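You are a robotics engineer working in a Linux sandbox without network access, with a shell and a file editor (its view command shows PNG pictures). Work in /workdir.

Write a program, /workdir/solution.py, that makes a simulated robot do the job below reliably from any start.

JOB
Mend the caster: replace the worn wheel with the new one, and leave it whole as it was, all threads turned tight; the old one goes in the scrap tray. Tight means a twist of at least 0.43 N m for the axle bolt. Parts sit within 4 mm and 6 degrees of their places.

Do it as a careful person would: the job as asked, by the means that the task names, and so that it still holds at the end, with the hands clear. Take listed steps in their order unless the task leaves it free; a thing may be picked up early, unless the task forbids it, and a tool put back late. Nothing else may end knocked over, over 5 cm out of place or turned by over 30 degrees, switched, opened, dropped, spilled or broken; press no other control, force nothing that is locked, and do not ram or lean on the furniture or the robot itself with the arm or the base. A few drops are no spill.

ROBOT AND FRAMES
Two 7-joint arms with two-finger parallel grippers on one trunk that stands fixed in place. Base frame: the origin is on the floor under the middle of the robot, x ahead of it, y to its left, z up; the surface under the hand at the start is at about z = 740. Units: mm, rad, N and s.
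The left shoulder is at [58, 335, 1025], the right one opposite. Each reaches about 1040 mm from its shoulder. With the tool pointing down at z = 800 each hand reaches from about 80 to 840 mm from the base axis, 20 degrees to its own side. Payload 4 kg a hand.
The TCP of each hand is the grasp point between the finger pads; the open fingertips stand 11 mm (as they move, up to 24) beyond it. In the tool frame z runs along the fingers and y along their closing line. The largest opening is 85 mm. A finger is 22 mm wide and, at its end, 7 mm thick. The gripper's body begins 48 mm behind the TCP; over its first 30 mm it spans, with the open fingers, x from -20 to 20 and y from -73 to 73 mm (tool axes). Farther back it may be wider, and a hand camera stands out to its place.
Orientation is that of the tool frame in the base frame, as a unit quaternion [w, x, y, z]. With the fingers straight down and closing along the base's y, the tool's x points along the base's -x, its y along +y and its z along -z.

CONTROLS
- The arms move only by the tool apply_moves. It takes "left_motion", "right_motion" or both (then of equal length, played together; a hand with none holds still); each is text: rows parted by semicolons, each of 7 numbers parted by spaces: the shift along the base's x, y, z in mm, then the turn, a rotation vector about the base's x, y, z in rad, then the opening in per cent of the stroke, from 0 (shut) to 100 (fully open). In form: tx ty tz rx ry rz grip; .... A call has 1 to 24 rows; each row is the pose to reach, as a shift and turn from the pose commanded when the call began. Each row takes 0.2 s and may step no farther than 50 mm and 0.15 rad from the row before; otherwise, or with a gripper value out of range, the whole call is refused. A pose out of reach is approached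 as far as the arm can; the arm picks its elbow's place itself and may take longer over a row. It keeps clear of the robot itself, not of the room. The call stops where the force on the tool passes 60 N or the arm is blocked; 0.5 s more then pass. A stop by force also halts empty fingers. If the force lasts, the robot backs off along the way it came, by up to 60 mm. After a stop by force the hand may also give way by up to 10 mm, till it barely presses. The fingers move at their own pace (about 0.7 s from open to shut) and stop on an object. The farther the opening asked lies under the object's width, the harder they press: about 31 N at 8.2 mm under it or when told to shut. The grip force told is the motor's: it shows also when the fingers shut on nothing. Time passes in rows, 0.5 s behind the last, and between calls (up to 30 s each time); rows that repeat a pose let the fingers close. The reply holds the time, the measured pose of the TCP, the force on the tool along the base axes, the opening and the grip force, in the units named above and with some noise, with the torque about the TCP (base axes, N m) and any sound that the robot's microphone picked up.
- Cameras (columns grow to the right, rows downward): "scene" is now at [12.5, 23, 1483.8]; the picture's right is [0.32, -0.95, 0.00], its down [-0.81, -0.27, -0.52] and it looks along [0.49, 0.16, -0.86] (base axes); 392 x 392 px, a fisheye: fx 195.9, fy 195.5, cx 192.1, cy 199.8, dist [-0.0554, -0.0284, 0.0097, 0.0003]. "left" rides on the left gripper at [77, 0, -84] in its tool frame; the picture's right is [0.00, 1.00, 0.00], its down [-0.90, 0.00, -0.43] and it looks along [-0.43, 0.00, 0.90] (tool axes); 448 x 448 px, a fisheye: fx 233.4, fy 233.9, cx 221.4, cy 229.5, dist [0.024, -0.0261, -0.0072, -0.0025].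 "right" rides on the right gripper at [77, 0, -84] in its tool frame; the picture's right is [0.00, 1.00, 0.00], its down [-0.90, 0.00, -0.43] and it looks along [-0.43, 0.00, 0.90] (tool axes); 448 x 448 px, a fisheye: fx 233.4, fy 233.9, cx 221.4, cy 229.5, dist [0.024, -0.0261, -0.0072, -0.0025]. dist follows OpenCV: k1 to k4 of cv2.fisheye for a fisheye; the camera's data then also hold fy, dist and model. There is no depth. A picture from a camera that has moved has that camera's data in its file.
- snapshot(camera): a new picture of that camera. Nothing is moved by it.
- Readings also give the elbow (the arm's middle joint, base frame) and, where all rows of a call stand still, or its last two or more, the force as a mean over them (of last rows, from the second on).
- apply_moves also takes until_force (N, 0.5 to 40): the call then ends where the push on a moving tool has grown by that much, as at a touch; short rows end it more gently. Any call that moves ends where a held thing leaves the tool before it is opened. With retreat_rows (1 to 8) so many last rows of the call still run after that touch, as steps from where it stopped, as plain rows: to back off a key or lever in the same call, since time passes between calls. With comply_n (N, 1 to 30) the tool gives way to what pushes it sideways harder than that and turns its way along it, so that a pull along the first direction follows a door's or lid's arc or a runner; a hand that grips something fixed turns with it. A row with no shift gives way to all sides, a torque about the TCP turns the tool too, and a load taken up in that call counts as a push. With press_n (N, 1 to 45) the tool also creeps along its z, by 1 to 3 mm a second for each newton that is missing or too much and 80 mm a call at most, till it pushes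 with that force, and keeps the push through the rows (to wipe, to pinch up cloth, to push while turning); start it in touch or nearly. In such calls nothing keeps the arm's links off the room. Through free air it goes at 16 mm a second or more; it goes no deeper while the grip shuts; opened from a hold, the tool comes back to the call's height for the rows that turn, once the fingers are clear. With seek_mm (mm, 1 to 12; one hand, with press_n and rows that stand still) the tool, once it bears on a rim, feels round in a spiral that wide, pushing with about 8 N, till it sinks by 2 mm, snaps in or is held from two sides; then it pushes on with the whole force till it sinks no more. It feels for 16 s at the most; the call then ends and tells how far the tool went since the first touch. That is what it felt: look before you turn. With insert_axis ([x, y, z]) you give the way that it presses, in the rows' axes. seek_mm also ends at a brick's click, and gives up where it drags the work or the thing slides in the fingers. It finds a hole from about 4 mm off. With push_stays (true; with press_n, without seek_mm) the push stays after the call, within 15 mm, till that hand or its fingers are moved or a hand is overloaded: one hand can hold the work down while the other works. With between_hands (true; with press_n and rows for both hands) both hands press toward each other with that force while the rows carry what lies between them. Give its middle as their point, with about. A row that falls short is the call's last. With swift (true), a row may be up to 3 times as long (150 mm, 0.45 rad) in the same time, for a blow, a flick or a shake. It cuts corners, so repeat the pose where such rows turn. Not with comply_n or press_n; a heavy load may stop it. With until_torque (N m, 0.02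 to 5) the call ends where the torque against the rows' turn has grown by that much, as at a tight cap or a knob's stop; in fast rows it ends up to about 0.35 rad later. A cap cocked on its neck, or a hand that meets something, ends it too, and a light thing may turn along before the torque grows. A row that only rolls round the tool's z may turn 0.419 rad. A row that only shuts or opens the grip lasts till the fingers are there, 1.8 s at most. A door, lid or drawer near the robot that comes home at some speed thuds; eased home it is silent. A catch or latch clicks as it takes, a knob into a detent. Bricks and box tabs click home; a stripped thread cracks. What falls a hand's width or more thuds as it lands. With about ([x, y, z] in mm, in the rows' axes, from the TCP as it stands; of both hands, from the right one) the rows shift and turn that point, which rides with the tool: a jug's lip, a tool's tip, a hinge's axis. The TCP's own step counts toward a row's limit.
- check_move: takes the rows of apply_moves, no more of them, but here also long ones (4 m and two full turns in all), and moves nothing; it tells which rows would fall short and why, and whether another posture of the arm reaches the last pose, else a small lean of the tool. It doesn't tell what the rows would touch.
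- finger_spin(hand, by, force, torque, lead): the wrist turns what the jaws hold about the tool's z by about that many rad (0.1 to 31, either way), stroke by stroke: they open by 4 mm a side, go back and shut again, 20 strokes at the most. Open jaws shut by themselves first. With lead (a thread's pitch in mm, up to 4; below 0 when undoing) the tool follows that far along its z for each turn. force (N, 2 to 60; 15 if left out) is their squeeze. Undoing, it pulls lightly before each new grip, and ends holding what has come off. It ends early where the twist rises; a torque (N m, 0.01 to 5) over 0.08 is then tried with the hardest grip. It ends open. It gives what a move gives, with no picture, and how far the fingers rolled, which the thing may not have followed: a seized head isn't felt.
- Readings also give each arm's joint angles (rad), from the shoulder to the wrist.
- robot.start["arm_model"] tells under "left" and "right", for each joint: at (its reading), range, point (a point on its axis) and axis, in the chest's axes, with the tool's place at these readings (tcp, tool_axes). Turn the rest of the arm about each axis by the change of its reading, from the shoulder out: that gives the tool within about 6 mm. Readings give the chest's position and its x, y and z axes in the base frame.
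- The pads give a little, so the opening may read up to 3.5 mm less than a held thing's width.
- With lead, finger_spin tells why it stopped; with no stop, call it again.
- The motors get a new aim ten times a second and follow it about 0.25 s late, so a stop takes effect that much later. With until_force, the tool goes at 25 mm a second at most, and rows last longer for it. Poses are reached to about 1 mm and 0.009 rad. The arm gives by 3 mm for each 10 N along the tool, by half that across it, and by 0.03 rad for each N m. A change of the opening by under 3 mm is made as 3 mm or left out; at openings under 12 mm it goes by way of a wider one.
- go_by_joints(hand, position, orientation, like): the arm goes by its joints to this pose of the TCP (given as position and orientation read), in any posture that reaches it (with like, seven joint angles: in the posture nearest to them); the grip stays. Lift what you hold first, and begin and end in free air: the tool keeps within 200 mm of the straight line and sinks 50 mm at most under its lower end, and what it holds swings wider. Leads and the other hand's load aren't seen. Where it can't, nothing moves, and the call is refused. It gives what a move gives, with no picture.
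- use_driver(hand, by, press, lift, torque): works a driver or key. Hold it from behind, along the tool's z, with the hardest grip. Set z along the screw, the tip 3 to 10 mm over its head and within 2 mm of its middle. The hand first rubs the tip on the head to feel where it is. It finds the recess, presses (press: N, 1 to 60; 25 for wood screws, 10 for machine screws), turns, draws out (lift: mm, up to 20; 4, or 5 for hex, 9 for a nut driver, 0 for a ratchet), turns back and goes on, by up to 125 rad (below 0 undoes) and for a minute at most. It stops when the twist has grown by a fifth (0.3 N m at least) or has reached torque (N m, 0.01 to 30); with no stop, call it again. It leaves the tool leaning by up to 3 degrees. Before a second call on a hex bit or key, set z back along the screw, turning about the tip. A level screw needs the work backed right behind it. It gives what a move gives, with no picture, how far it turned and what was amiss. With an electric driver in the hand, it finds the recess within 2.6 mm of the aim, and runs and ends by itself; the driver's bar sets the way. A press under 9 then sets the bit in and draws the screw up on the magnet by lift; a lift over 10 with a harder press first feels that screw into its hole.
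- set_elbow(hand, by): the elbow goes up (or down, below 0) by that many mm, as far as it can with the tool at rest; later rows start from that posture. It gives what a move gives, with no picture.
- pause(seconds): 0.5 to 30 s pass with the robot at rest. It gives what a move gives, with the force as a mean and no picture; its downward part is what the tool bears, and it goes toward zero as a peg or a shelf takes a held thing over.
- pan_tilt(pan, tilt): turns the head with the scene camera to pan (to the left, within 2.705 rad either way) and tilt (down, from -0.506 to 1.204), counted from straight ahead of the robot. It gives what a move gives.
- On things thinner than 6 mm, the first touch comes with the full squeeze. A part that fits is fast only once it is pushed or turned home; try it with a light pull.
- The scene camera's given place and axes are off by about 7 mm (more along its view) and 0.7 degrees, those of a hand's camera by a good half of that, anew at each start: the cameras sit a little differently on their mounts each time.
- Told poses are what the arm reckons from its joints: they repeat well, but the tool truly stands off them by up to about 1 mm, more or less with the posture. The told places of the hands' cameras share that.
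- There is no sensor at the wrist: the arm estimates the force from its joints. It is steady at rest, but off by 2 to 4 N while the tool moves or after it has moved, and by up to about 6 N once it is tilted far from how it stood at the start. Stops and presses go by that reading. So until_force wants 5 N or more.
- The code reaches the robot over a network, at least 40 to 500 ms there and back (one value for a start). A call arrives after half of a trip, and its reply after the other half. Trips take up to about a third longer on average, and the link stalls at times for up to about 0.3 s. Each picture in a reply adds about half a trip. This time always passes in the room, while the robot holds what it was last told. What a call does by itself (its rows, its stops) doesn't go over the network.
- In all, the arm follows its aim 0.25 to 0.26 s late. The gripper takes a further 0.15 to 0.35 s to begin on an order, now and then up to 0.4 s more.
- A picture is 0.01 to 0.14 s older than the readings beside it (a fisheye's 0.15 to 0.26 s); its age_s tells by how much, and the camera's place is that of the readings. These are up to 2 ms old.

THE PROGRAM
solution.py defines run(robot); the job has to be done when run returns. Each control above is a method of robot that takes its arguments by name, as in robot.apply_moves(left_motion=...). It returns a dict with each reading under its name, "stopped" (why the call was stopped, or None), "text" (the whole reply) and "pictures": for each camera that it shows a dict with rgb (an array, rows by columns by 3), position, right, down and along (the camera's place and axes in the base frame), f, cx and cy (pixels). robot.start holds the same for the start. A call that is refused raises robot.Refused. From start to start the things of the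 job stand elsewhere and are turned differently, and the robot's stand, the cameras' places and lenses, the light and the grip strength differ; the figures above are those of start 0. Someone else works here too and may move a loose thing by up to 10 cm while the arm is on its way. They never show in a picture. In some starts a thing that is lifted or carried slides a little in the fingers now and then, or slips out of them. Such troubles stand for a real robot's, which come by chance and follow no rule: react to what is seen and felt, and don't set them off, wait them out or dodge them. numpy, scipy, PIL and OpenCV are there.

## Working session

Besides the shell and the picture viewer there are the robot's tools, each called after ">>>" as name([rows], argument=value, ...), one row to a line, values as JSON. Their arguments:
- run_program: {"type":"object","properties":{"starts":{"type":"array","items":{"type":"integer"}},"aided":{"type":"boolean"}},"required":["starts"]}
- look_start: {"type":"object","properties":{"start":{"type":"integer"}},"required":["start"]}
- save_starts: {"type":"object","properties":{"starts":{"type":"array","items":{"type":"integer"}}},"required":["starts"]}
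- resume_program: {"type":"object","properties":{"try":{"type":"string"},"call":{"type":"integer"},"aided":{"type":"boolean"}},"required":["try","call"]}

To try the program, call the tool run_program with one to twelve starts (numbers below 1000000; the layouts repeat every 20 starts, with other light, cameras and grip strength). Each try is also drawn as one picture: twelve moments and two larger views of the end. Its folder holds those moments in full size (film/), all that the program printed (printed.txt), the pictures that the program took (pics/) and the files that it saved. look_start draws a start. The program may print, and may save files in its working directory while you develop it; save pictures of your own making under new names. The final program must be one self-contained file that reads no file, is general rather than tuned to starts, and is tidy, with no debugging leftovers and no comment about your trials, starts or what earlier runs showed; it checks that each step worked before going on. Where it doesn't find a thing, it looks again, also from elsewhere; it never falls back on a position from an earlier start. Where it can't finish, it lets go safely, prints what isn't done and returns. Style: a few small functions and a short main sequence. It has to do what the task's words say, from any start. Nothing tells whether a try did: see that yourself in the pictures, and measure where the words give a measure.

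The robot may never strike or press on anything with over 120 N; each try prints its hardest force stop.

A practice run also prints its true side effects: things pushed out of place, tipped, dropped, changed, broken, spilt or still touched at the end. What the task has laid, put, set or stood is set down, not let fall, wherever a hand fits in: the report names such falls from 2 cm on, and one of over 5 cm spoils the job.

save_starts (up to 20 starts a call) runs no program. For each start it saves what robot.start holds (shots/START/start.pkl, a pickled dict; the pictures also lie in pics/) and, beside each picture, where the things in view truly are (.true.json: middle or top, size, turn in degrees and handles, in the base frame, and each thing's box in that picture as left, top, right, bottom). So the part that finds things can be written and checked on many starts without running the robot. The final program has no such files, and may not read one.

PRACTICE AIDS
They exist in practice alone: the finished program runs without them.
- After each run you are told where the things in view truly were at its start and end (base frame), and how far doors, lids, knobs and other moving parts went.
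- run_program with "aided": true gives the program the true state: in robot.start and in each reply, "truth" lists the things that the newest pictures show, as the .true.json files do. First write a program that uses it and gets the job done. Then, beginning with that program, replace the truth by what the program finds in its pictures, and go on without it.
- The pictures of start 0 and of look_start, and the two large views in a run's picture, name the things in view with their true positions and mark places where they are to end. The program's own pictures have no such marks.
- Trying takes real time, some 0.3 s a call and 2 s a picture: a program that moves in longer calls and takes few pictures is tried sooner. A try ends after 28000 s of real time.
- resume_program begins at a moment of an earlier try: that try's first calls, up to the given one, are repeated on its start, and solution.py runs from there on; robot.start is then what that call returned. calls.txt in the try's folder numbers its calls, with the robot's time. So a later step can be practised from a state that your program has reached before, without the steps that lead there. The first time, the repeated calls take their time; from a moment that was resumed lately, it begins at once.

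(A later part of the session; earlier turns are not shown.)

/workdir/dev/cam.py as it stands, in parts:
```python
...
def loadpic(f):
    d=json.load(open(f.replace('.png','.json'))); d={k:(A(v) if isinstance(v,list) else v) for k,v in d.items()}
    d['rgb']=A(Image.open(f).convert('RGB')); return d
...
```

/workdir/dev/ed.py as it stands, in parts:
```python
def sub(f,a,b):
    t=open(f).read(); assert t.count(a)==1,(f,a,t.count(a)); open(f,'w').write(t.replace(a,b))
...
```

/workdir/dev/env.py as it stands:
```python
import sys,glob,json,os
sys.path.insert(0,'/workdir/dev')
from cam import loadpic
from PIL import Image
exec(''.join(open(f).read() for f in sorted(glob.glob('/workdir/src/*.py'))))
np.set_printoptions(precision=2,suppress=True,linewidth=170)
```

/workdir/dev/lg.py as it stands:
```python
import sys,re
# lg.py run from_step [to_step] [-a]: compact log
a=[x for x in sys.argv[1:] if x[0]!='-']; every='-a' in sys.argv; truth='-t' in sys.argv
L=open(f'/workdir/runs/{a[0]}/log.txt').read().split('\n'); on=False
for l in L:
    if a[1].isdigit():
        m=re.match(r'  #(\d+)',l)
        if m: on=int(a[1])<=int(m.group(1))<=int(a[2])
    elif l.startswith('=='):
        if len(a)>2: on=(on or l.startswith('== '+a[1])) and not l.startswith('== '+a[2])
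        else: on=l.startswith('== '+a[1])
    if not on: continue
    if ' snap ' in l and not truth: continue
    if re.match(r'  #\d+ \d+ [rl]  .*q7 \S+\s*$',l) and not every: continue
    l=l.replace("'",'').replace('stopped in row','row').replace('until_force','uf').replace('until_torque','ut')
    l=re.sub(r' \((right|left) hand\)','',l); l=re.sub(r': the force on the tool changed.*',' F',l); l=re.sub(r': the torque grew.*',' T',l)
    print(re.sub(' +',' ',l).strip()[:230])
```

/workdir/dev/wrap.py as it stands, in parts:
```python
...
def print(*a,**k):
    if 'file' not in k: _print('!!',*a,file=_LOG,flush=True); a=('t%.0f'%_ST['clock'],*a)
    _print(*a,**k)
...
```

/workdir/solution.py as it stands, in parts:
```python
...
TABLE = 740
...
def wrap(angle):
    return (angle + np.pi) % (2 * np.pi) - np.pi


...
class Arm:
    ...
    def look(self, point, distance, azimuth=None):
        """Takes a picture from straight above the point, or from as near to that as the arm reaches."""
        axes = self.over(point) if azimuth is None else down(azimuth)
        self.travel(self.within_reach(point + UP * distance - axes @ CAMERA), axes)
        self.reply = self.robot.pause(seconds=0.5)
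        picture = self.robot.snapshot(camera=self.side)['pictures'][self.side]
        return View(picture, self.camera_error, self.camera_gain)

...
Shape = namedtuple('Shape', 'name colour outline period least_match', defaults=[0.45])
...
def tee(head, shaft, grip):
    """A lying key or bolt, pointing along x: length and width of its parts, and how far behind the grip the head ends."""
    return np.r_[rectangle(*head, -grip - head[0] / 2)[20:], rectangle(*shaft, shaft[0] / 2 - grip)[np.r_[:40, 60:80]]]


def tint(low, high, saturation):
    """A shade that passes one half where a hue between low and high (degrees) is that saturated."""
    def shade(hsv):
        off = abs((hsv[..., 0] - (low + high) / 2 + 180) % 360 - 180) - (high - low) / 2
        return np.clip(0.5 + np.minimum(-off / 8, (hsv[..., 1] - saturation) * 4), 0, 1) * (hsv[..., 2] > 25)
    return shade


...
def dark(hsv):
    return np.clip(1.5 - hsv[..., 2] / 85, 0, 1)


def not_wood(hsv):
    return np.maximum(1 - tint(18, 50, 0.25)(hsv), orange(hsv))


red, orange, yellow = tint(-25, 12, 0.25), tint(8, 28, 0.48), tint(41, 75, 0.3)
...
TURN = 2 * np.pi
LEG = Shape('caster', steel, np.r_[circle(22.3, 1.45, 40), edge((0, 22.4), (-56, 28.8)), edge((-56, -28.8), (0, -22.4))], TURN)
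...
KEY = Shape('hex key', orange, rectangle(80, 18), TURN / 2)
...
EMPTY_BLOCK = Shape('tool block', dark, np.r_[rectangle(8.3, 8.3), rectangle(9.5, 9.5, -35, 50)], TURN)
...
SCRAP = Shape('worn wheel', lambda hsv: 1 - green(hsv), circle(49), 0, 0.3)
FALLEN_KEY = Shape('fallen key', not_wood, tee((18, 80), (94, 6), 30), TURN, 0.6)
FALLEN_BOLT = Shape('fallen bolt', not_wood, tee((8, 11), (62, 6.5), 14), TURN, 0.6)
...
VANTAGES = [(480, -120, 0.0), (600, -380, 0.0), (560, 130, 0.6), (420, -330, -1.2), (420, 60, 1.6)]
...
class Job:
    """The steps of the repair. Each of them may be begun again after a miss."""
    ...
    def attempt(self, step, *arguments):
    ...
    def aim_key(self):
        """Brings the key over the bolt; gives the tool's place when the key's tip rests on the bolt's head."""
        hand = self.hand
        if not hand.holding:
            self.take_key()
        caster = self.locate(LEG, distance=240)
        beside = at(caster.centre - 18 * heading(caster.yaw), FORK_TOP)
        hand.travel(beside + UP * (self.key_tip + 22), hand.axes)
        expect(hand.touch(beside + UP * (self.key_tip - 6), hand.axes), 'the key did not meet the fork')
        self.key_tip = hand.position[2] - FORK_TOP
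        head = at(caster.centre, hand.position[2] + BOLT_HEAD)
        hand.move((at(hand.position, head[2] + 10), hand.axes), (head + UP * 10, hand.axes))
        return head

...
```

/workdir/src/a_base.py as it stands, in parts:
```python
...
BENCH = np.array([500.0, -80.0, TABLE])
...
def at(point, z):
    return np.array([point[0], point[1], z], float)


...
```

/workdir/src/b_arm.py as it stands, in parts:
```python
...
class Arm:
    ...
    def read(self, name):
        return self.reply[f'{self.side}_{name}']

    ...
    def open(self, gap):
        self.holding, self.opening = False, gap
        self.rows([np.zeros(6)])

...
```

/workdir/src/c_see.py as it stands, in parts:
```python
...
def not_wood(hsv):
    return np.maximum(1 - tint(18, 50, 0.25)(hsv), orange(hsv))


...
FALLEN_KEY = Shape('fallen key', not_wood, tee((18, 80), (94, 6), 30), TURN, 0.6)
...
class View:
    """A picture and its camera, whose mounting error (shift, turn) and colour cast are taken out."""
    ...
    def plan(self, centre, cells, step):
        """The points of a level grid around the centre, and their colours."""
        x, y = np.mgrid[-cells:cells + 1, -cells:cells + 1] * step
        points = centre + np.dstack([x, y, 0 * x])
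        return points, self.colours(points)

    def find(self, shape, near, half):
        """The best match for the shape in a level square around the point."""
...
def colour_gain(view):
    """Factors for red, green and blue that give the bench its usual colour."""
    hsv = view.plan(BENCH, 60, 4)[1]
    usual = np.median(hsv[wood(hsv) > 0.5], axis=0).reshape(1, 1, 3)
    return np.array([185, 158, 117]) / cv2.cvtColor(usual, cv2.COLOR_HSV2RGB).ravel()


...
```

```bash
cd /workdir && cp -r src old/src_055 && grep -n "return_key\|^!!" runs/055_start0/log.txt | head; awk '/== return_key/{c++} c>=2' runs/055_start0/log.txt | head -50 | cut -c1-230; echo; python dev/lg.py 055_start17 loosen_bolt return_key | head -40 | cut -c1-200
```

```text
80:== return_key 117
327:== return_key 733
329:!! return_key: it slipped out of the fingers
380:!! pick_fallen: the fallen key is not to be seen
399:!! pick_fallen: the fallen key is not to be seen
418:!! pick_fallen: the fallen key is not to be seen
437:!! pick_fallen: the fallen key is not to be seen
456:!! pick_fallen: the fallen key is not to be seen
457:!! Not done: return key, put cover on, press cover, clear away
458:!! end
== return_key 733
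  #307 735 r  [439.7 -151.1 1005.3] F[-0 1 -2] tz-0.05 gap0.0 q7 -0.01  stopped in row 9 (right hand): the held thing left the tool; the commanded pose is now the heard=thud
!! return_key: it slipped out of the fingers
  #308 736 r  [439.7 -151.4 1005.1] F[-2 1 -0] tz0.01 gap16.0 q7 -0.01   heard=thud
  #309 739 r  [440.9 -354.2 946.6] F[-1 -0 -1] tz-0.03 gap16.0 q7 -0.46   
  #311 snap er holder [491 82 799] y-90 t0; new wheel [436 82 826] y-51 t0; ead guard [437 82 834] y-71 t0; axle bolt [436 82 827] y115 t0; olt cover [344 -68 749] y-107 t0; orn wheel [457 315 758] y-52 t0; ool block [531 -341 765
    see hex key [427.7 -327.5 860.0] y151 g-2.0 m0.48 s0.54
  #312 742 r  [351.4 -328.4 945.6] F[-1 -0 1] tz0.12 gap16.0 q7 -0.33   
  #314 snap er holder [491 82 799] y-90 t0; new wheel [436 82 826] y-51 t0; ead guard [437 82 834] y-71 t0; olt cover [344 -68 749] y-107 t0; orn wheel [457 315 758] y-52 t0; hex key [364 -356 749] y-28 t90; ool block [531 -341 76
    see hex key [415.1 -327.6 860.0] y151 g-2.2 m0.44 s0.51
  #315 747 r  [403.3 -120.1 1146.2] F[-2 0 -0] tz0.13 gap16.0 q7 -0.89   
  #317 snap er holder [491 82 799] y-90 t0; new wheel [436 82 826] y-51 t0; ead guard [437 82 834] y-71 t0; axle bolt [436 82 827] y115 t0; olt cover [344 -68 749] y-107 t0; orn wheel [457 315 758] y-52 t0; hex key [364 -356 749] 
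    see hex key [417.5 -276.7 860.0] y152 g2.6 m0.45 s0.56
  #318 752 r  [522.1 -379.5 1146.3] F[-0 1 0] tz-0.09 gap16.0 q7 -0.30   
  #320 snap er holder [491 82 799] y-90 t0; new wheel [436 82 826] y-51 t0; ead guard [437 82 834] y-71 t0; axle bolt [436 82 827] y115 t0; olt cover [344 -68 749] y-107 t0; orn wheel [457 315 758] y-52 t0; ool block [531 -341 765
    see hex key [429.0 -326.5 860.0] y151 g0.1 m0.61 s0.62
  #321 755 r  [352.5 -326.9 946.2] F[-1 2 -1] tz0.02 gap16.0 q7 -0.46   
  #323 snap er holder [491 82 799] y-90 t0; new wheel [436 82 826] y-51 t0; ead guard [437 82 834] y-71 t0; olt cover [344 -68 749] y-107 t0; orn wheel [457 315 758] y-52 t0; hex key [364 -356 749] y-28 t90; ool block [531 -341 76
    see hex key [415.7 -326.7 860.0] y151 g-2.3 m0.43 s0.51
  #324 761 r  [477.7 68.7 1145.3] F[-0 -1 -0] tz0.04 gap16.0 q7 -0.36   
  #326 snap er holder [491 82 799] y-90 t0; new wheel [436 82 826] y-51 t0; ead guard [437 82 834] y-71 t0; axle bolt [436 82 827] y115 t0; olt cover [344 -68 749] y-107 t0; orn wheel [457 315 758] y-52 t0
    see hex key [426.9 -226.1 860.0] y152 g1.7 m0.38 s0.36
  #327 766 r  [391.5 -258.3 1146.3] F[-1 -1 -1] tz0.02 gap16.0 q7 -1.47   
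  #329 snap er holder [491 82 799] y-90 t0; new wheel [436 82 826] y-51 t0; ead guard [437 82 834] y-71 t0; olt cover [344 -68 749] y-107 t0; orn wheel [457 315 758] y-52 t0; hex key [364 -356 749] y-28 t90; ool block [531 -341 76
    see hex key [387.1 -316.5 860.0] y151 g-0.1 m0.62 s0.61
  #330 770 r  [310.2 -320.2 946.1] F[0 -1 -1] tz-0.02 gap16.0 q7 0.01   
  #332 snap er holder [491 82 799] y-90 t0; new wheel [436 82 826] y-51 t0; ead guard [437 82 834] y-71 t0; olt cover [344 -68 749] y-107 t0; orn wheel [457 315 758] y-52 t0; hex key [364 -356 749] y-28 t90; ool block [531 -341 76
    see hex key [399.3 -323.7 860.0] y151 g-2.2 m0.44 s0.51
  #333 776 r  [422.2 -16.7 1145.3] F[-3 0 0] tz-0.04 gap16.0 q7 0.55   
  #335 snap er holder [491 82 799] y-90 t0; new wheel [436 82 826] y-51 t0; ead guard [437 82 834] y-71 t0; axle bolt [436 82 827] y115 t0; olt cover [344 -68 749] y-107 t0; orn wheel [457 315 758] y-52 t0
    see hex key [386.8 -224.0 860.0] y154 g1.0 m0.31 s0.25
  #336 782 r  [441.7 -353.8 926.3] F[-3 -1 2] tz0.01 gap16.0 q7 -0.26   
  #338 snap er holder [491 82 799] y-90 t0; new wheel [436 82 826] y-51 t0; ead guard [437 82 834] y-71 t0; olt cover [344 -68 749] y-107 t0; orn wheel [457 315 758] y-52 t0; ool block [531 -341 765] y-65 t0; hex key [364 -356 749
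    see tool block [518.3 -359.3 790.0] y295 g-0.8 m0.93 s1.00
== pick_fallen 783
  #339 786 r  [370.1 -184.6 882.3] F[-0 1 1] tz0.07 gap16.0 q7 -0.39   
  #341 snap er holder [491 82 799] y-90 t0; new wheel [436 82 826] y-51 t0; ead guard [437 82 834] y-71 t0; olt cover [344 -68 749] y-107 t0; orn wheel [457 315 758] y-52 t0; hex key [364 -356 749] y-28 t90; ool block [531 -341 76
    see fallen key [384.8 -44.4 747.0] y64 g2.0 m0.22 s0.20
  #342 790 r  [403.7 -119.6 1146.1] F[-2 -1 0] tz0.08 gap16.0 q7 -0.76   
  #344 snap er holder [491 82 799] y-90 t0; new wheel [436 82 826] y-51 t0; ead guard [437 82 834] y-71 t0; axle bolt [436 82 827] y115 t0; olt cover [344 -68 749] y-107 t0; orn wheel [457 315 758] y-52 t0; hex key [364 -356 749] 
    see fallen key [466.6 139.5 747.0] y346 g-1.0 m0.39 s0.33
  #345 795 r  [522.1 -379.3 1146.4] F[-2 -1 0] tz0.10 gap16.0 q7 -0.10   
  #347 snap er holder [491 82 799] y-90 t0; new wheel [436 82 826] y-51 t0; ead guard [437 82 834] y-71 t0; axle bolt [436 82 827] y115 t0; olt cover [344 -68 749] y-107 t0; orn wheel [457 315 758] y-52 t0; ool block [531 -341 765
    see fallen key [350.6 -560.0 747.0] y1 g1.3 m0.41 s0.48
  #348 800 r  [477.8 69.4 1145.6] F[-2 0 3] tz0.00 gap16.0 q7 -0.31   
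  #350 snap er holder [491 82 799] y-90 t0; new wheel [436 82 826] y-51 t0; ead guard [437 82 834] y-71 t0; axle bolt [436 82 827] y115 t0; olt cover [344 -68 749] y-107 t0; orn wheel [457 315 758] y-52 t0
    see fallen key [501.3 375.5 747.0] y90 g-1.1 m0.36 s0.33
  #351 806 r  [391.0 -258.6 1145.7] F[-1 -0 -3] tz0.00 gap16.0 q7 -1.45   
  #353 snap er holder [491 82 799] y-90 t0; new wheel [436 82 826] y-51 t0; ead guard [437 82 834] y-71 t0; olt cover [344 -68 749] y-107 t0; orn wheel [457 315 758] y-52 t0; hex key [364 -356 749] y-28 t90; ool block [531 -341 76
    see fallen key [360.5 -560.1 747.0] y2 g0.4 m0.44 s0.36

== loosen_bolt 75
see hex key [564.8 -349.5 860.0] y66 g-0.1 m0.97 s0.89
#50 86 r [564.2 -349.9 842.0] F[0 2 -1] tz0.13 gap36.7 q7 1.03 {uf: 8}
#52 91 r [564.3 -350.0 890.4] F[-0 1 -2] tz-0.13 gap17.7 q7 1.05 {uf: 10}
see caster [441.8 15.7 854.0] y132 g0.3 m0.99 s1.00
#57 99 r [453.0 2.2 943.8] F[2 -1 0] tz-0.03 gap17.2 q7 -0.10 {uf: 5}
!! loosen_bolt: the key did not meet the fork
see caster [441.8 15.5 854.0] y132 g0.4 m0.99 s1.00
#63 107 r [453.8 2.3 943.9] F[1 0 0] tz0.08 gap17.2 q7 -0.10 {uf: 5}
!! loosen_bolt: the key did not meet the fork
see caster [441.9 15.5 854.0] y133 g0.4 m0.99 s1.00
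#69 115 r [454.0 1.8 944.0] F[1 0 -0] tz-0.13 gap17.2 q7 -0.09 {uf: 5}
!! loosen_bolt: the key did not meet the fork
see caster [441.9 15.3 854.0] y132 g0.5 m1.00 s1.00
#75 122 r [453.8 2.0 943.9] F[1 0 0] tz0.18 gap17.2 q7 -0.10 {uf: 5}
!! loosen_bolt: the key did not meet the fork
see caster [441.7 15.6 854.0] y132 g0.3 m1.00 s1.00
#81 130 r [454.1 2.0 950.1] F[-1 1 -0] tz-0.01 gap17.7 q7 -0.10 {uf: 5} row 8 F
#86 137 r [441.2 15.6 953.7] F[1 1 -0] tz0.14 gap17.7 q7 -1.46 {uf: 5} row 4 F
#89 142 r [441.7 15.6 965.8] F[2 0 -2] tz-0.26 gap17.7 q7 -0.18 {uf: 7}
```

View /workdir/runs/055_start0/film.png

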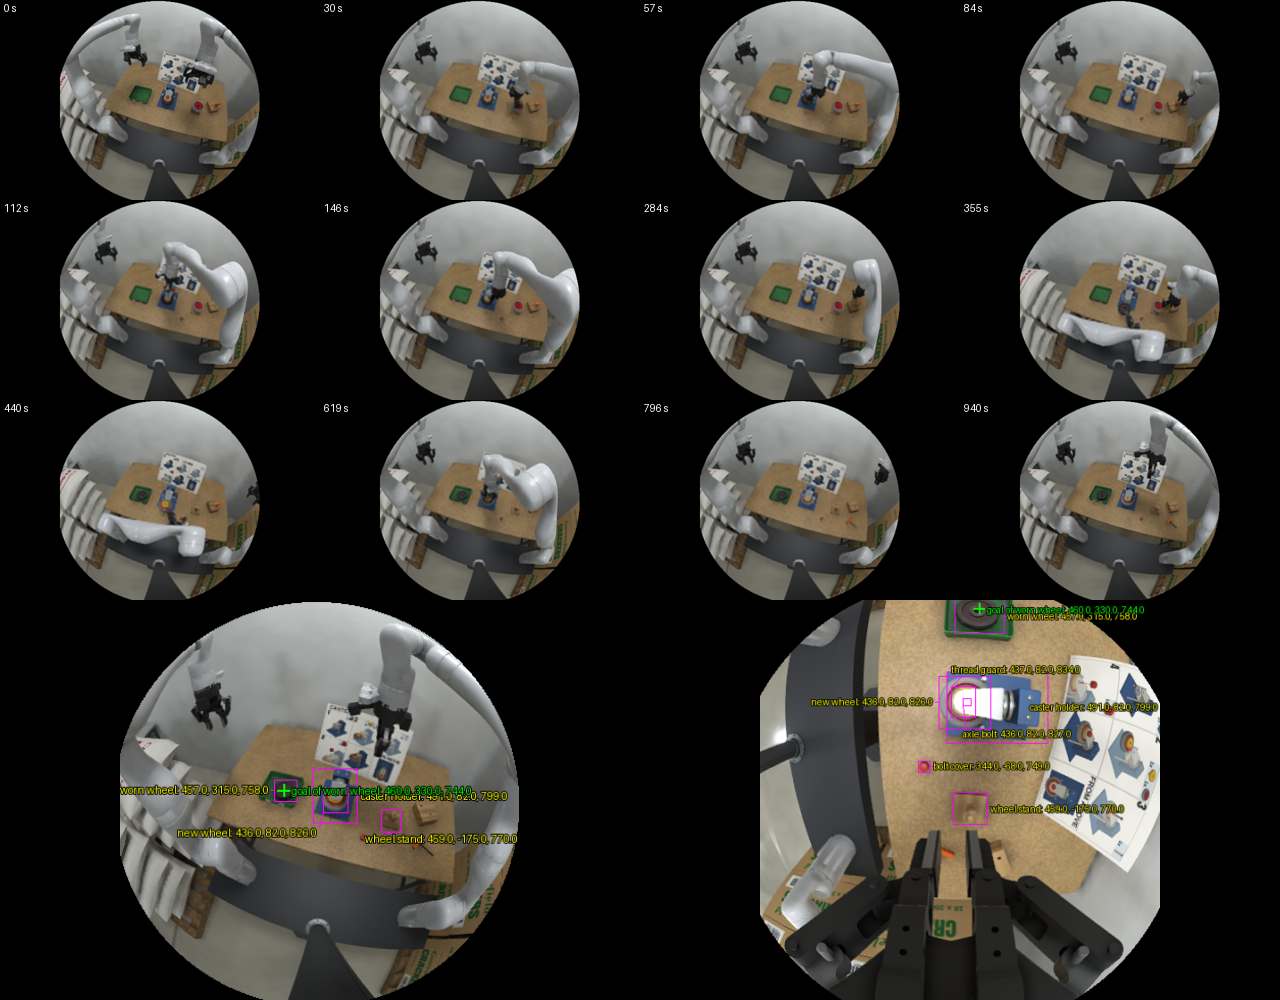

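```bash
cd /workdir && ls runs/055_start0/pics | tail -42 | grep png | tr '\n' ' '; cat dev/fb.py | head -40; cat dev/pic.py | head -30; sed -n 300,327p runs/055_start0/log.txt | cut -c1-150 | grep -v snap
```

```text
410_right.png 413_right.png 417_right.png 420_right.png 423_right.png 426_right.png 429_right.png 432_right.png 435_right.png 438_right.png 441_right.png 445_right.png 448_right.png 451_right.png 454_right.png 457_right.png 460_right.png 463_right.png 466_right.png 469_right.png 473_right.png exec(open('dev/env.py').read())
ims=[]
for n in (103,124,143):
    c=loadpic(f'runs/050_start1/pics/{n:03d}_right.png'); v=View(c,np.zeros(6)); v=View(c,np.zeros(6),colour_gain(v))
    P=np.array([403,-231,747.]); print(n,np.linalg.norm(c['position']-P).round())
    pts,hsv=v.plan(P,130,0.6); rgb=cv2.cvtColor(hsv,cv2.COLOR_HSV2RGB)
    ims.append(np.vstack([rgb,np.dstack([255*not_wood(hsv)]*3)]))
    print(v.find(FALLEN_BOLT,P,40))
Image.fromarray(np.uint8(np.hstack(ims).clip(0,255))).save('/tmp/m.png')
import sys,re,glob
sys.path.insert(0,'/workdir/dev')
from cam import *
# pic.py half res  run:step:k[:z] ... -> /tmp/m.png ; k-th snapshot of the step, rectified below the camera (half=0: raw)
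half,res=float(sys.argv[1]),float(sys.argv[2]); ims=[]
for a in sys.argv[3:]:
    run,step,k,*z=a.split(':'); t=open(f'/workdir/runs/{run}/log.txt').read()
    n=int(k) if step=='#' else int(re.findall(r'#(\d+) snap',t[t.index('== '+step):])[int(k)])
    c=loadpic(sorted(glob.glob(f'/workdir/runs/{run}/pics/*_right.png'))[1+re.findall(r'#(\d+) snap',t).index(str(n))])
    ims.append(plane(c,[*c['position'][:2],float(z[0]) if z else 854],[0,-1,0],[-1,0,0],half,res) if half else c['rgb'])
w=min(len(ims),4)
while len(ims)%w: ims.append(0*ims[0])
Image.fromarray(np.vstack([np.hstack(ims[i:i+w]) for i in range(0,len(ims),w)])).save('/tmp/m.png')
  #280 698 r  [519.2 -358.8 877.7] F[-2 -1 0] tz0.03 gap35.9 q7 -1.46   
  #281 700 r  [518.4 -359.2 842.8] F[-2 -1 1] tz0.03 gap35.9 q7 -1.49 {'until_force': 8}  
  #282 701 r  [518.4 -359.1 843.9] F[-2 -2 2] tz-0.01 gap17.6 q7 -1.48   
  #283 704 r  [519.1 -359.5 890.9] F[-1 -3 -3] tz0.08 gap17.6 q7 -1.44 {'until_force': 10}  
  #284 709 r  [385.1 26.1 1010.4] F[-2 0 -1] tz0.10 gap17.6 q7 -0.51   
    see caster [437.4 82.2 854.0] y180 g0.8 m0.93 s0.99
  #287 712 r  [455.6 81.8 970.3] F[0 -0 0] tz0.07 gap17.6 q7 -0.42   
  #288 714 r  [455.7 81.7 953.0] F[-2 0 1] tz0.11 gap17.6 q7 -0.43 {'until_force': 5} stopped in row 7 (right hand): the force on the tool changed by 
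  #289 715 r  [436.6 82.2 971.3] F[0 -1 1] tz-0.09 gap17.6 q7 -0.46   
  #290 717 r  [437.1 82.6 970.8] F[-0 -0 -1] tz0.05 gap17.6 q7 1.57   
  #291 718 r  [437.5 81.4 969.4] F[-2 -1 -0] tz0.11 gap17.6 q7 1.57   
  #292 719 r  [436.9 83.2 969.1] F[-2 1 1] tz0.11 gap17.6 q7 1.57   
  #293 720 r  [436.7 82.0 960.1] F[-3 -2 2] tz0.08 gap17.6 q7 1.56 {'until_force': 5} stopped in row 4 (right hand): the force on the tool changed by 
  #294 723 r  [437.0 82.1 956.4] F[-2 -0 0] tz-0.03 gap17.6 q7 0.75 {'press_n': 5.1, 'until_torque': 0.3} stopped in row 9 (right hand): the torque gr
  #295 723 r  [436.8 82.3 956.4] F[-2 -0 -0] tz-0.08 gap17.6 q7 0.72   
  #296 724 r  [436.3 82.5 956.5] F[-1 0 -1] tz0.53 gap17.6 q7 0.69   
  #297 725 r  [436.6 82.6 956.5] F[-0 -0 1] tz0.72 gap17.6 q7 0.65   
  #298 726 r  [436.7 82.1 956.5] F[-2 -1 3] tz0.70 gap17.9 q7 0.62   
  #299 726 r  [436.4 82.2 956.5] F[-3 -0 1] tz0.79 gap17.9 q7 0.58   
  #300 727 r  [436.8 82.2 956.4] F[-2 -3 -0] tz0.80 gap17.9 q7 0.55   
  #301 728 r  [436.3 82.1 956.4] F[-0 -0 0] tz0.86 gap17.9 q7 0.51   
  #302 729 r  [436.3 82.5 956.4] F[-0 0 0] tz0.99 gap17.9 q7 0.47   
  #303 730 r  [437.1 82.1 956.4] F[-0 -1 -0] tz0.20 gap17.9 q7 0.54   
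  #304 730 r  [436.4 82.2 956.3] F[-2 -0 -1] tz0.07 gap17.9 q7 0.59   
  #305 732 r  [437.5 82.1 969.0] F[-2 -1 2] tz0.10 gap17.6 q7 0.61 {'until_force': 7}  
  #306 733 r  [437.6 82.4 998.9] F[-3 -1 -1] tz-0.09 gap17.6 q7 0.65   
== return_key 733
```

```bash
cd /workdir && cat dev/env.py; cat > dev/fk.py <<'E'
exec(open('dev/env.py').read())
import glob,re,sys
t=open('runs/055_start0/log.txt').read(); sn=re.findall(r'#(\d+) snap',t); fs=sorted(glob.glob('runs/055_start0/pics/*_right.png'))
v0=View(loadpic(fs[1]),np.zeros(6)); g=colour_gain(v0)
ims=[]
for n in (314,332,344,353):
    c=loadpic(fs[1+sn.index(str(n))]); v=View(c,np.zeros(6),g)
    P=np.array([364,-356,747.]); print(n,np.linalg.norm(c['position']-P).round())
    pts,hsv=v.plan(P,130,0.8); rgb=cv2.cvtColor(hsv,cv2.COLOR_HSV2RGB)
    ims.append(np.vstack([rgb,np.dstack([255*not_wood(hsv)]*3)]))
    print(v.find(FALLEN_KEY,P,60)); print(v.find(FALLEN_KEY,at(BENCH,747),480))
Image.fromarray(np.uint8(np.hstack(ims).clip(0,255))).save('/tmp/m.png')
E
python dev/fk.py
```

```text
import sys,glob,json,os
sys.path.insert(0,'/workdir/dev')
from cam import loadpic
from PIL import Image
exec(''.join(open(f).read() for f in sorted(glob.glob('/workdir/src/*.py'))))
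np.set_printoptions(precision=2,suppress=True,linewidth=170)
314 291.0
Sighting(centre=array([ 364.75, -343.64,  747.  ]), yaw=np.float64(4.195900119575707), growth=np.float64(0.32959179585550774), match=0.5659559369087219, share=np.float64(0.5416666666666666))
Sighting(centre=array([ 364.84, -343.6 ,  747.  ]), yaw=np.float64(4.197604127419408), growth=np.float64(0.23363750959363705), match=0.524878740310669, share=np.float64(0.5583333333333333))
332 288.0
Sighting(centre=array([ 366.9 , -343.86,  747.  ]), yaw=np.float64(4.213537896912846), growth=np.float64(-0.5560288407294263), match=0.593552827835083, share=np.float64(0.35))
Sighting(centre=array([ 366.92, -343.89,  747.  ]), yaw=np.float64(4.2139288724203805), growth=np.float64(-0.5548392824540069), match=0.5772758722305298, share=np.float64(0.35833333333333334))
344 551.0
Sighting(centre=array([ 367.09, -341.78,  747.  ]), yaw=np.float64(4.23385753027253), growth=np.float64(1.804055622087903), match=0.3777545988559723, share=np.float64(0.3333333333333333))
Sighting(centre=array([  58.49, -474.87,  747.  ]), yaw=np.float64(6.257094709651115), growth=np.float64(-0.26422168311874594), match=0.3824308514595032, share=np.float64(0.225))
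353 487.0
Sighting(centre=array([ 370.95, -343.  ,  747.  ]), yaw=np.float64(4.151129694396214), growth=np.float64(0.7205918576103991), match=0.4338788390159607, share=np.float64(0.43333333333333335))
Sighting(centre=array([  64.1 , -551.33,  747.  ]), yaw=np.float64(0.009760260616780973), growth=np.float64(0.7642746872222047), match=0.4309011697769165, share=np.float64(0.48333333333333334))
```

View /tmp/m.png

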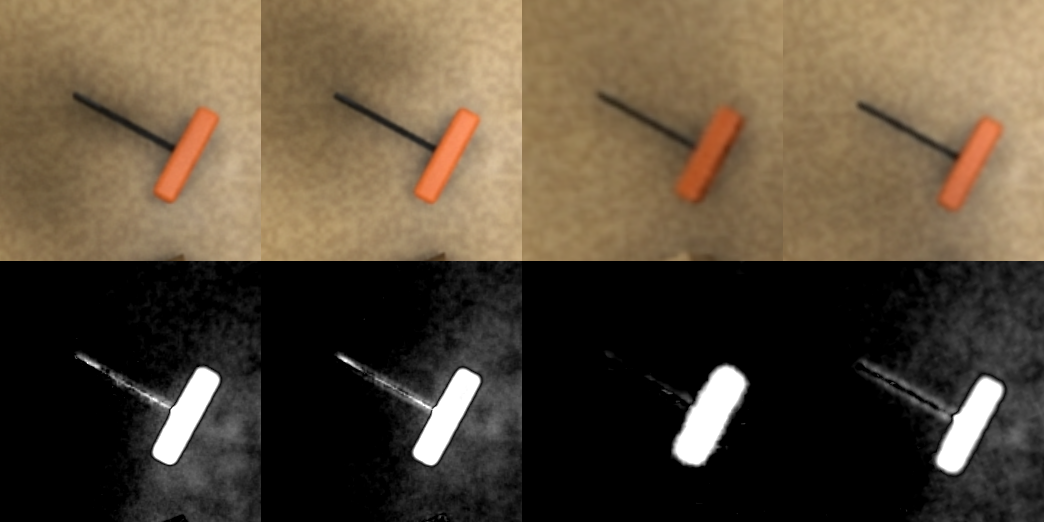

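```bash
cd /workdir && python dev/lg.py 055_start17 49 66 -a -t | cut -c1-260 | sed 's/er holder.*hex key/hex key/' ; python dev/lg.py 055_start17 76 82 -a -t | cut -c1-260| sed 's/er holder.*hex key/hex key/'; python dev/pic.py 0 0 055_start17:#:55 055_start17:#:61 055_start17:#:79; cat dev/slip.py; head -3 runs/055_start0/calls.txt | cut -c1-200; grep -n "73[3-9]\.\|74[0-2]\." runs/055_start0/calls.txt | cut -c1-100
```

```text
#49 84 r [565.1 -349.4 878.1] F[-0 1 -1] tz0.06 gap36.7 q7 1.04
#50 86 r [564.2 -349.9 842.0] F[0 2 -1] tz0.13 gap36.7 q7 1.03 {uf: 8}
#51 88 r [565.0 -350.1 842.6] F[-1 1 -1] tz0.10 gap17.7 q7 1.03
#52 91 r [564.3 -350.0 890.4] F[-0 1 -2] tz-0.13 gap17.7 q7 1.05 {uf: 10}
#53 94 r [385.5 -35.6 1009.6] F[2 1 -3] tz0.09 gap17.7 q7 -0.11
#55 snap hex key [386 -35 97
see caster [441.8 15.7 854.0] y132 g0.3 m0.99 s1.00
#56 97 r [454.6 2.1 970.4] F[-1 1 -2] tz-0.10 gap17.7 q7 -0.09
#57 99 r [453.0 2.2 943.8] F[2 -1 0] tz-0.03 gap17.2 q7 -0.10 {uf: 5}
!! loosen_bolt: the key did not meet the fork
#58 100 r [453.3 2.4 984.2] F[0 0 -2] tz-0.16 gap17.2 q7 -0.09
#59 102 r [385.1 -36.1 1009.8] F[2 2 -2] tz-0.06 gap17.2 q7 -0.11
#61 snap hex key [385 -35 97
see caster [441.8 15.5 854.0] y132 g0.4 m0.99 s1.00
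#62 105 r [453.5 2.2 971.1] F[1 -0 -1] tz-0.13 gap17.2 q7 -0.10
#63 107 r [453.8 2.3 943.9] F[1 0 0] tz0.08 gap17.2 q7 -0.10 {uf: 5}
!! loosen_bolt: the key did not meet the fork
#64 108 r [454.0 2.8 983.8] F[1 0 -0] tz-0.23 gap17.2 q7 -0.09
#65 110 r [384.9 -36.8 1009.8] F[1 0 -2] tz-0.19 gap17.2 q7 -0.10
#76 124 r [454.2 2.4 984.3] F[0 -1 -2] tz-0.08 gap17.2 q7 -0.09
#77 125 r [384.7 -37.2 1008.8] F[0 0 -1] tz-0.08 gap17.2 q7 -0.11
#79 snap hex key [385 -36 97
see caster [441.7 15.6 854.0] y132 g0.3 m1.00 s1.00
#80 128 r [453.8 2.9 971.3] F[-1 1 -2] tz-0.07 gap17.2 q7 -0.09
#81 130 r [454.1 2.0 950.1] F[-1 1 -0] tz-0.01 gap17.7 q7 -0.10 {uf: 5} row 8 F
#82 131 r [441.4 16.2 968.1] F[-0 2 -1] tz0.04 gap17.7 q7 -0.13
import sys,re
# slide of held things: truth vs tool at snapshots
for run in sys.argv[1:]:
    out=[]; pos=None; step=''
    for l in open(f'/workdir/runs/{run}/log.txt'):
        if l.startswith('=='): step=l.split()[1]
        m=re.match(r'  #\d+ (\d+) r .*?\[(\S+) (\S+) (\S+)\] F.*gap(\S+)',l)
        if m: t=int(m.group(1)); pos=[float(m.group(i)) for i in(2,3,4)]; gap=float(m.group(5))
        if ' snap ' in l:
            for n,x,y,z,tl in re.findall(r'(hex key|axle bolt|ead guard|olt cover) \[(\S+) (\S+) (\S+)\] y\S+ t(\d+)',l):
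                if abs(float(x)-pos[0])<25 and abs(float(y)-pos[1])<25 and pos[2]-float(z)<75:
                    nom={'hex key':39,'axle bolt':47.5,'ead guard':27,'olt cover':17}[n]
                    out.append('%d %s(%.0f %.0f %.0f t%s)'%(t,n.split()[1][:3],float(x)-pos[0],float(y)-pos[1],pos[2]-float(z)-nom,tl))
    print(run,' '.join(out))
1 9.1 s go_by_joints
2 16.9 s go_by_joints
3 19.7 s apply_moves
307:307 734.9 s apply_moves
308:308 736.1 s apply_moves
309:309 738.7 s apply_moves
310:310 739.9 s pause
311:311 740.0 s snapshot
312:312 741.7 s apply_moves
313:313 742.7 s pause
314:314 742.8 s snapshot
```

View /tmp/m.png

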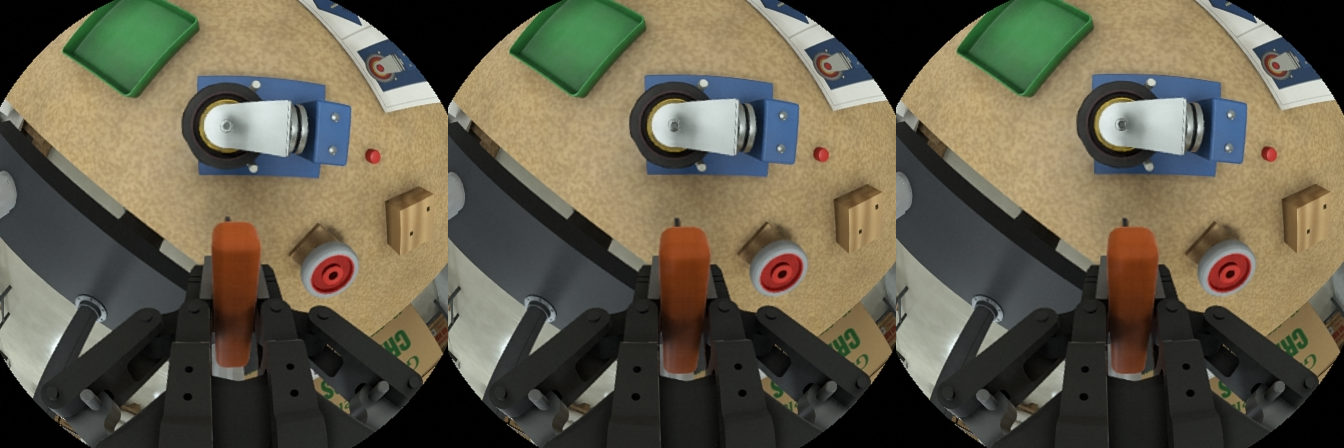

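```bash
cd /workdir && python - <<'E'
import glob,re,os
runs=sorted(glob.glob('runs/*_start*'))
n=0
for r in runs:
    f=r+'/log.txt'
    if not os.path.exists(f): continue
    step='';t=open(f).read()
    cl=re.findall(r'#\d+ (\d+) [rl]',t); T=int(cl[-1]) if cl else 0
    if T>300: n+=1
    for l in t.splitlines():
        if l.startswith('=='): step=l.split()[1]
        if 'left the tool' in l or 'thud' in l: print(r[5:],step,re.sub(r'F\[.*?\] tz\S+|q7 \S+|stopped in|\(.* hand\)|; the commanded.*? is now the|the held thing','',l)[:110])
print(n)
E
```

```text
035_start1 return_key   #459 819 r  [385.9 -221.8 1005.6]  gap0.0    row 15 :  left the tool; the commanded pose is now th heard=thu
035_start1 return_key   #460 820 r  [385.9 -221.5 1005.7]  gap16.1    heard=thud
050_start0 fit_new_wheel   #278 526 l go_by_joints [380.0 468.8 1174.8]  gap44.9    heard=thud, thud
050_start1 park_bolt   #94 293 r  [433.7 -241.1 965.8]  gap0.0    row 11 :  left the tool; the commanded pose is now th heard=thud
054_start0 move_guard   #176 430 r  [422.5 -17.5 1145.5]  gap16.4    row 23 :  left the tool; the commanded pose is now th heard=thu
054_start0 move_guard   #219 501 l go_by_joints [380.1 468.9 1175.4]  gap42.5    heard=thud, thud, thud, thud
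054_start1 park_bolt   #94 294 r  [396.3 -110.0 966.7]  gap0.0    row 6 :  left the tool heard=thud
054_start1 park_bolt   #95 295 r  [396.2 -109.7 966.4]  gap16.1    heard=thud
054_start13 tighten_bolt   #243 768 r  [560.2 -495.0 891.1]  gap0.0  {'until_force': 10}  row 12 :  left the tool; the commanded pose i
055_start0 return_key   #307 735 r  [439.7 -151.1 1005.3]  gap0.0    row 9 :  left the tool heard=thud
055_start0 return_key   #308 736 r  [439.7 -151.4 1005.1]  gap16.0    heard=thud
47
```

```bash
cd /workdir && cat dev/exlib.py; cat dev/ed.py; cat dev/lg.py; grep -n "see hex key\|see hole\|see tool" runs/055_start0/log.txt | head -8; grep -c "" runs/054_start19/log.txt; grep -n "^!!" runs/054_start19/log.txt
```

```text
def _f(v,n=1): return '['+' '.join('%.*f'%(n,x) for x in v)+']'
def st(a,tag=''):
    print(tag,'%.0f'%a.reply['clock'],_f(a.position),'F',_f(a.read('contact_force'),0),'T',_f(a.read('ft_torque'),2),'gap%.1f'%a.read('finger_gap'),(a.reply['stopped'] or '')[:30],a.reply.get('heard',''))
def tr(robot,*names,cam='scene'):
    x=robot.snapshot(camera=cam)
    print('   ',' | '.join('%s %s y%.0f t%.0f'%(t['name'],_f(t['centre']),t['yaw'],t['tilt']) for t in x.get('truth',[]) if 'centre' in t and any(n in t['name'] for n in names)))
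def sub(f,a,b):
    t=open(f).read(); assert t.count(a)==1,(f,a,t.count(a)); open(f,'w').write(t.replace(a,b))
def between(f,a,b,new):
    t=open(f).read(); i=t.index(a); j=t.index(b,i); open(f,'w').write(t[:i]+new+t[j:])
A,B,C,D,J=['/workdir/src/'+x for x in('a_base.py','b_arm.py','c_see.py','d_rim.py','e_job.py')]
import sys,re
# lg.py run from_step [to_step] [-a]: compact log
a=[x for x in sys.argv[1:] if x[0]!='-']; every='-a' in sys.argv; truth='-t' in sys.argv
L=open(f'/workdir/runs/{a[0]}/log.txt').read().split('\n'); on=False
for l in L:
    if a[1].isdigit():
        m=re.match(r'  #(\d+)',l)
        if m: on=int(a[1])<=int(m.group(1))<=int(a[2])
    elif l.startswith('=='):
        if len(a)>2: on=(on or l.startswith('== '+a[1])) and not l.startswith('== '+a[2])
        else: on=l.startswith('== '+a[1])
    if not on: continue
    if ' snap ' in l and not truth: continue
    if re.match(r'  #\d+ \d+ [rl]  .*q7 \S+\s*$',l) and not every: continue
    l=l.replace("'",'').replace('stopped in row','row').replace('until_force','uf').replace('until_torque','ut')
    l=re.sub(r' \((right|left) hand\)','',l); l=re.sub(r': the force on the tool changed.*',' F',l); l=re.sub(r': the torque grew.*',' T',l)
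    print(re.sub(' +',' ',l).strip()[:230])
8:    see hex key [513.8 -347.7 860.0] y114 g2.8 m0.52 s0.76
29:    see hex key [517.9 -359.6 860.0] y114 g-0.1 m0.97 s0.93
32:    see hex key [517.9 -359.9 860.0] y114 g-0.1 m0.98 s0.90
35:    see hole for the bolt [548.9 -306.8 790.0] y25 g-0.7 m0.97 s1.00
38:    see hole for the bolt [548.9 -306.6 790.0] y23 g-0.7 m0.98 s1.00
59:    see hex key [518.2 -359.8 860.0] y115 g-0.1 m0.98 s0.90
84:    see tool block [517.6 -359.2 790.0] y294 g-1.0 m0.85 s1.00
94:    see hex key [518.2 -359.0 860.0] y114 g-0.2 m0.97 s0.91
369
309:!! return_key: it slipped out of the fingers
369:!! end
```

```bash
cd /workdir && python - <<'E'
exec(open('dev/ed.py').read())
sub(C,"FALLEN_KEY = Shape('fallen key', not_wood, tee((18, 80), (94, 6), 30), TURN, 0.6)","FALLEN_KEY = Shape('fallen key', orange_or_dark, tee((18, 80), (94, 6), 30), TURN)")
sub(C,"""    return np.maximum(1 - tint(18, 50, 0.25)(hsv), orange(hsv))
""","""    return 1 - tint(18, 50, 0.25)(hsv)


def orange_or_dark(hsv):
    return np.maximum(orange(hsv), dark(hsv))
""")
sub(J,"self.key_tip - 6), hand.axes), 'the key did not meet the fork')","self.key_tip - 15), hand.axes), 'the key did not meet the fork')")
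E
sed -i 's/not_wood(hsv)/orange_or_dark(hsv)/' dev/fk.py; python dev/fk.py
cat > ex2.sh <<'E'
cd /workdir; cat src/*.py $1 dev/wrap.py > solution.py
E
cat > dev/x1.py <<'E'

def run(robot):
    job = Job(robot); hand = job.hand
    hand.opening = 16
    x, y, azimuth = VANTAGES[0]
    hand.camera_gain = colour_gain(hand.look(np.array([x, y, TABLE]), 490, azimuth))
    job.places.update({EMPTY_BLOCK.name: np.array([518.,-359,790]), KEY.name: np.array([518.,-359,860]), LEG.name: np.array([437.,82,854])})
    job.between_holes = np.array([31.,53,0]); job.key_azimuth = np.radians(-65); hand.last_held = np.array([440,-151,1005.])
    job.attempt(job.return_key)
E
sh ex2.sh dev/x1.py
```

```text
314 291.0
Sighting(centre=array([ 365.87, -344.84,  747.  ]), yaw=np.float64(4.220491651089435), growth=np.float64(0.6001567924019787), match=0.8013939261436462, share=np.float64(0.9166666666666666))
Sighting(centre=array([ 365.87, -344.83,  747.  ]), yaw=np.float64(4.220838330962078), growth=np.float64(0.5950202357878548), match=0.7547156810760498, share=np.float64(0.925))
332 288.0
Sighting(centre=array([ 366.35, -344.81,  747.  ]), yaw=np.float64(4.216211720870985), growth=np.float64(0.4752115170323867), match=0.8563668727874756, share=np.float64(0.9916666666666667))
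Sighting(centre=array([ 366.36, -344.81,  747.  ]), yaw=np.float64(4.216173700330181), growth=np.float64(0.4714309865557186), match=0.8013011813163757, share=np.float64(0.9916666666666667))
344 551.0
Sighting(centre=array([ 367.15, -340.12,  747.  ]), yaw=np.float64(4.221169377276481), growth=np.float64(0.11538680251214786), match=0.5527413487434387, share=np.float64(0.5583333333333333))
Sighting(centre=array([ 367.14, -340.14,  747.  ]), yaw=np.float64(4.220760775807814), growth=np.float64(0.12950765074832093), match=0.5164443850517273, share=np.float64(0.5583333333333333))
353 487.0
Sighting(centre=array([ 373.11, -343.69,  747.  ]), yaw=np.float64(4.2155131520198905), growth=np.float64(0.11492992166363243), match=0.7808576226234436, share=np.float64(0.925))
Sighting(centre=array([ 373.15, -343.7 ,  747.  ]), yaw=np.float64(4.214803222974449), growth=np.float64(0.1097898888589517), match=0.7171806693077087, share=np.float64(0.9416666666666667))
```

>>> resume_program(try="runs/055_start0", call=308, aided=true)

```text
start 0: the program ran to its end; ended at 902 s after 95 calls; force stops 0; side effects: none; picture: runs/056_start0/film.png
truly, at the start (base frame, mm): caster holder middle [491.0, 82.0, 799.0], turned -90.0 degrees; new wheel middle [459.0, -175.0, 809.0], turned -93.0 degrees; thread guard middle [436.0, 83.0, 834.0], turned -90.0 degrees; bolt cover middle [436.0, 83.0, 863.0], turned -90.0 degrees; worn wheel middle [436.0, 83.0, 826.0], turned -90.0 degrees; scrap tray top [460.0, 330.0, 744.0], turned -90.0 degrees; scrap tray middle [460.0, 330.0, 760.0], turned -90.0 degrees; wheel stand middle [459.0, -175.0, 770.0], turned -93.0 degrees; hex key middle [517.0, -359.0, 804.0], turned -65.0 degrees
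truly, at the end (base frame, mm): caster holder middle [491.0, 82.0, 799.0], turned -90.0 degrees; new wheel middle [436.0, 82.0, 826.0], turned -51.0 degrees; thread guard middle [437.0, 82.0, 834.0], turned -71.0 degrees; axle bolt middle [436.0, 82.0, 827.0], turned 115.0 degrees; bolt cover middle [344.0, -68.0, 749.0], turned -107.0 degrees; worn wheel middle [457.0, 315.0, 758.0], turned -52.0 degrees; scrap tray top [460.0, 330.0, 744.0], turned -90.0 degrees; hex key middle [521.0, -358.0, 804.0], turned -94.0 degrees
t824 pick_fallen: it slipped out of the fingers
t891 stand_in_hole: a pose is out of reach
t902 stand_in_hole: it has fallen again
t902 stand_in_hole: it has fallen again
t902 stand_in_hole: it has fallen again
t902 stand_in_hole: it has fallen again
t902 ^^^^^^^^^^^^^^^^^^^^^^^^^^^^
  File "solution.py", line 675, in stand_up
    self.attempt(self.stand_in_hole, hole, depth, length)
    ~~~~~~~~~~~~^^^^^^^^^^^^^^^^^^^^^^^^^^^^^^^^^^^^^^^^^
  File "solution.py", line 1074, in _att
    _l('== %s %.0f'%(step.__name__,_ST['clock'])); return _attempt(self,step,*a)
                                                          ~~~~~~~~^^^^^^^^^^^^^^
  File "solution.py", line 585, in attempt
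    raise GiveUp(step.__name__)
<run_path>.GiveUp: stand_in_hole

t902 end
```

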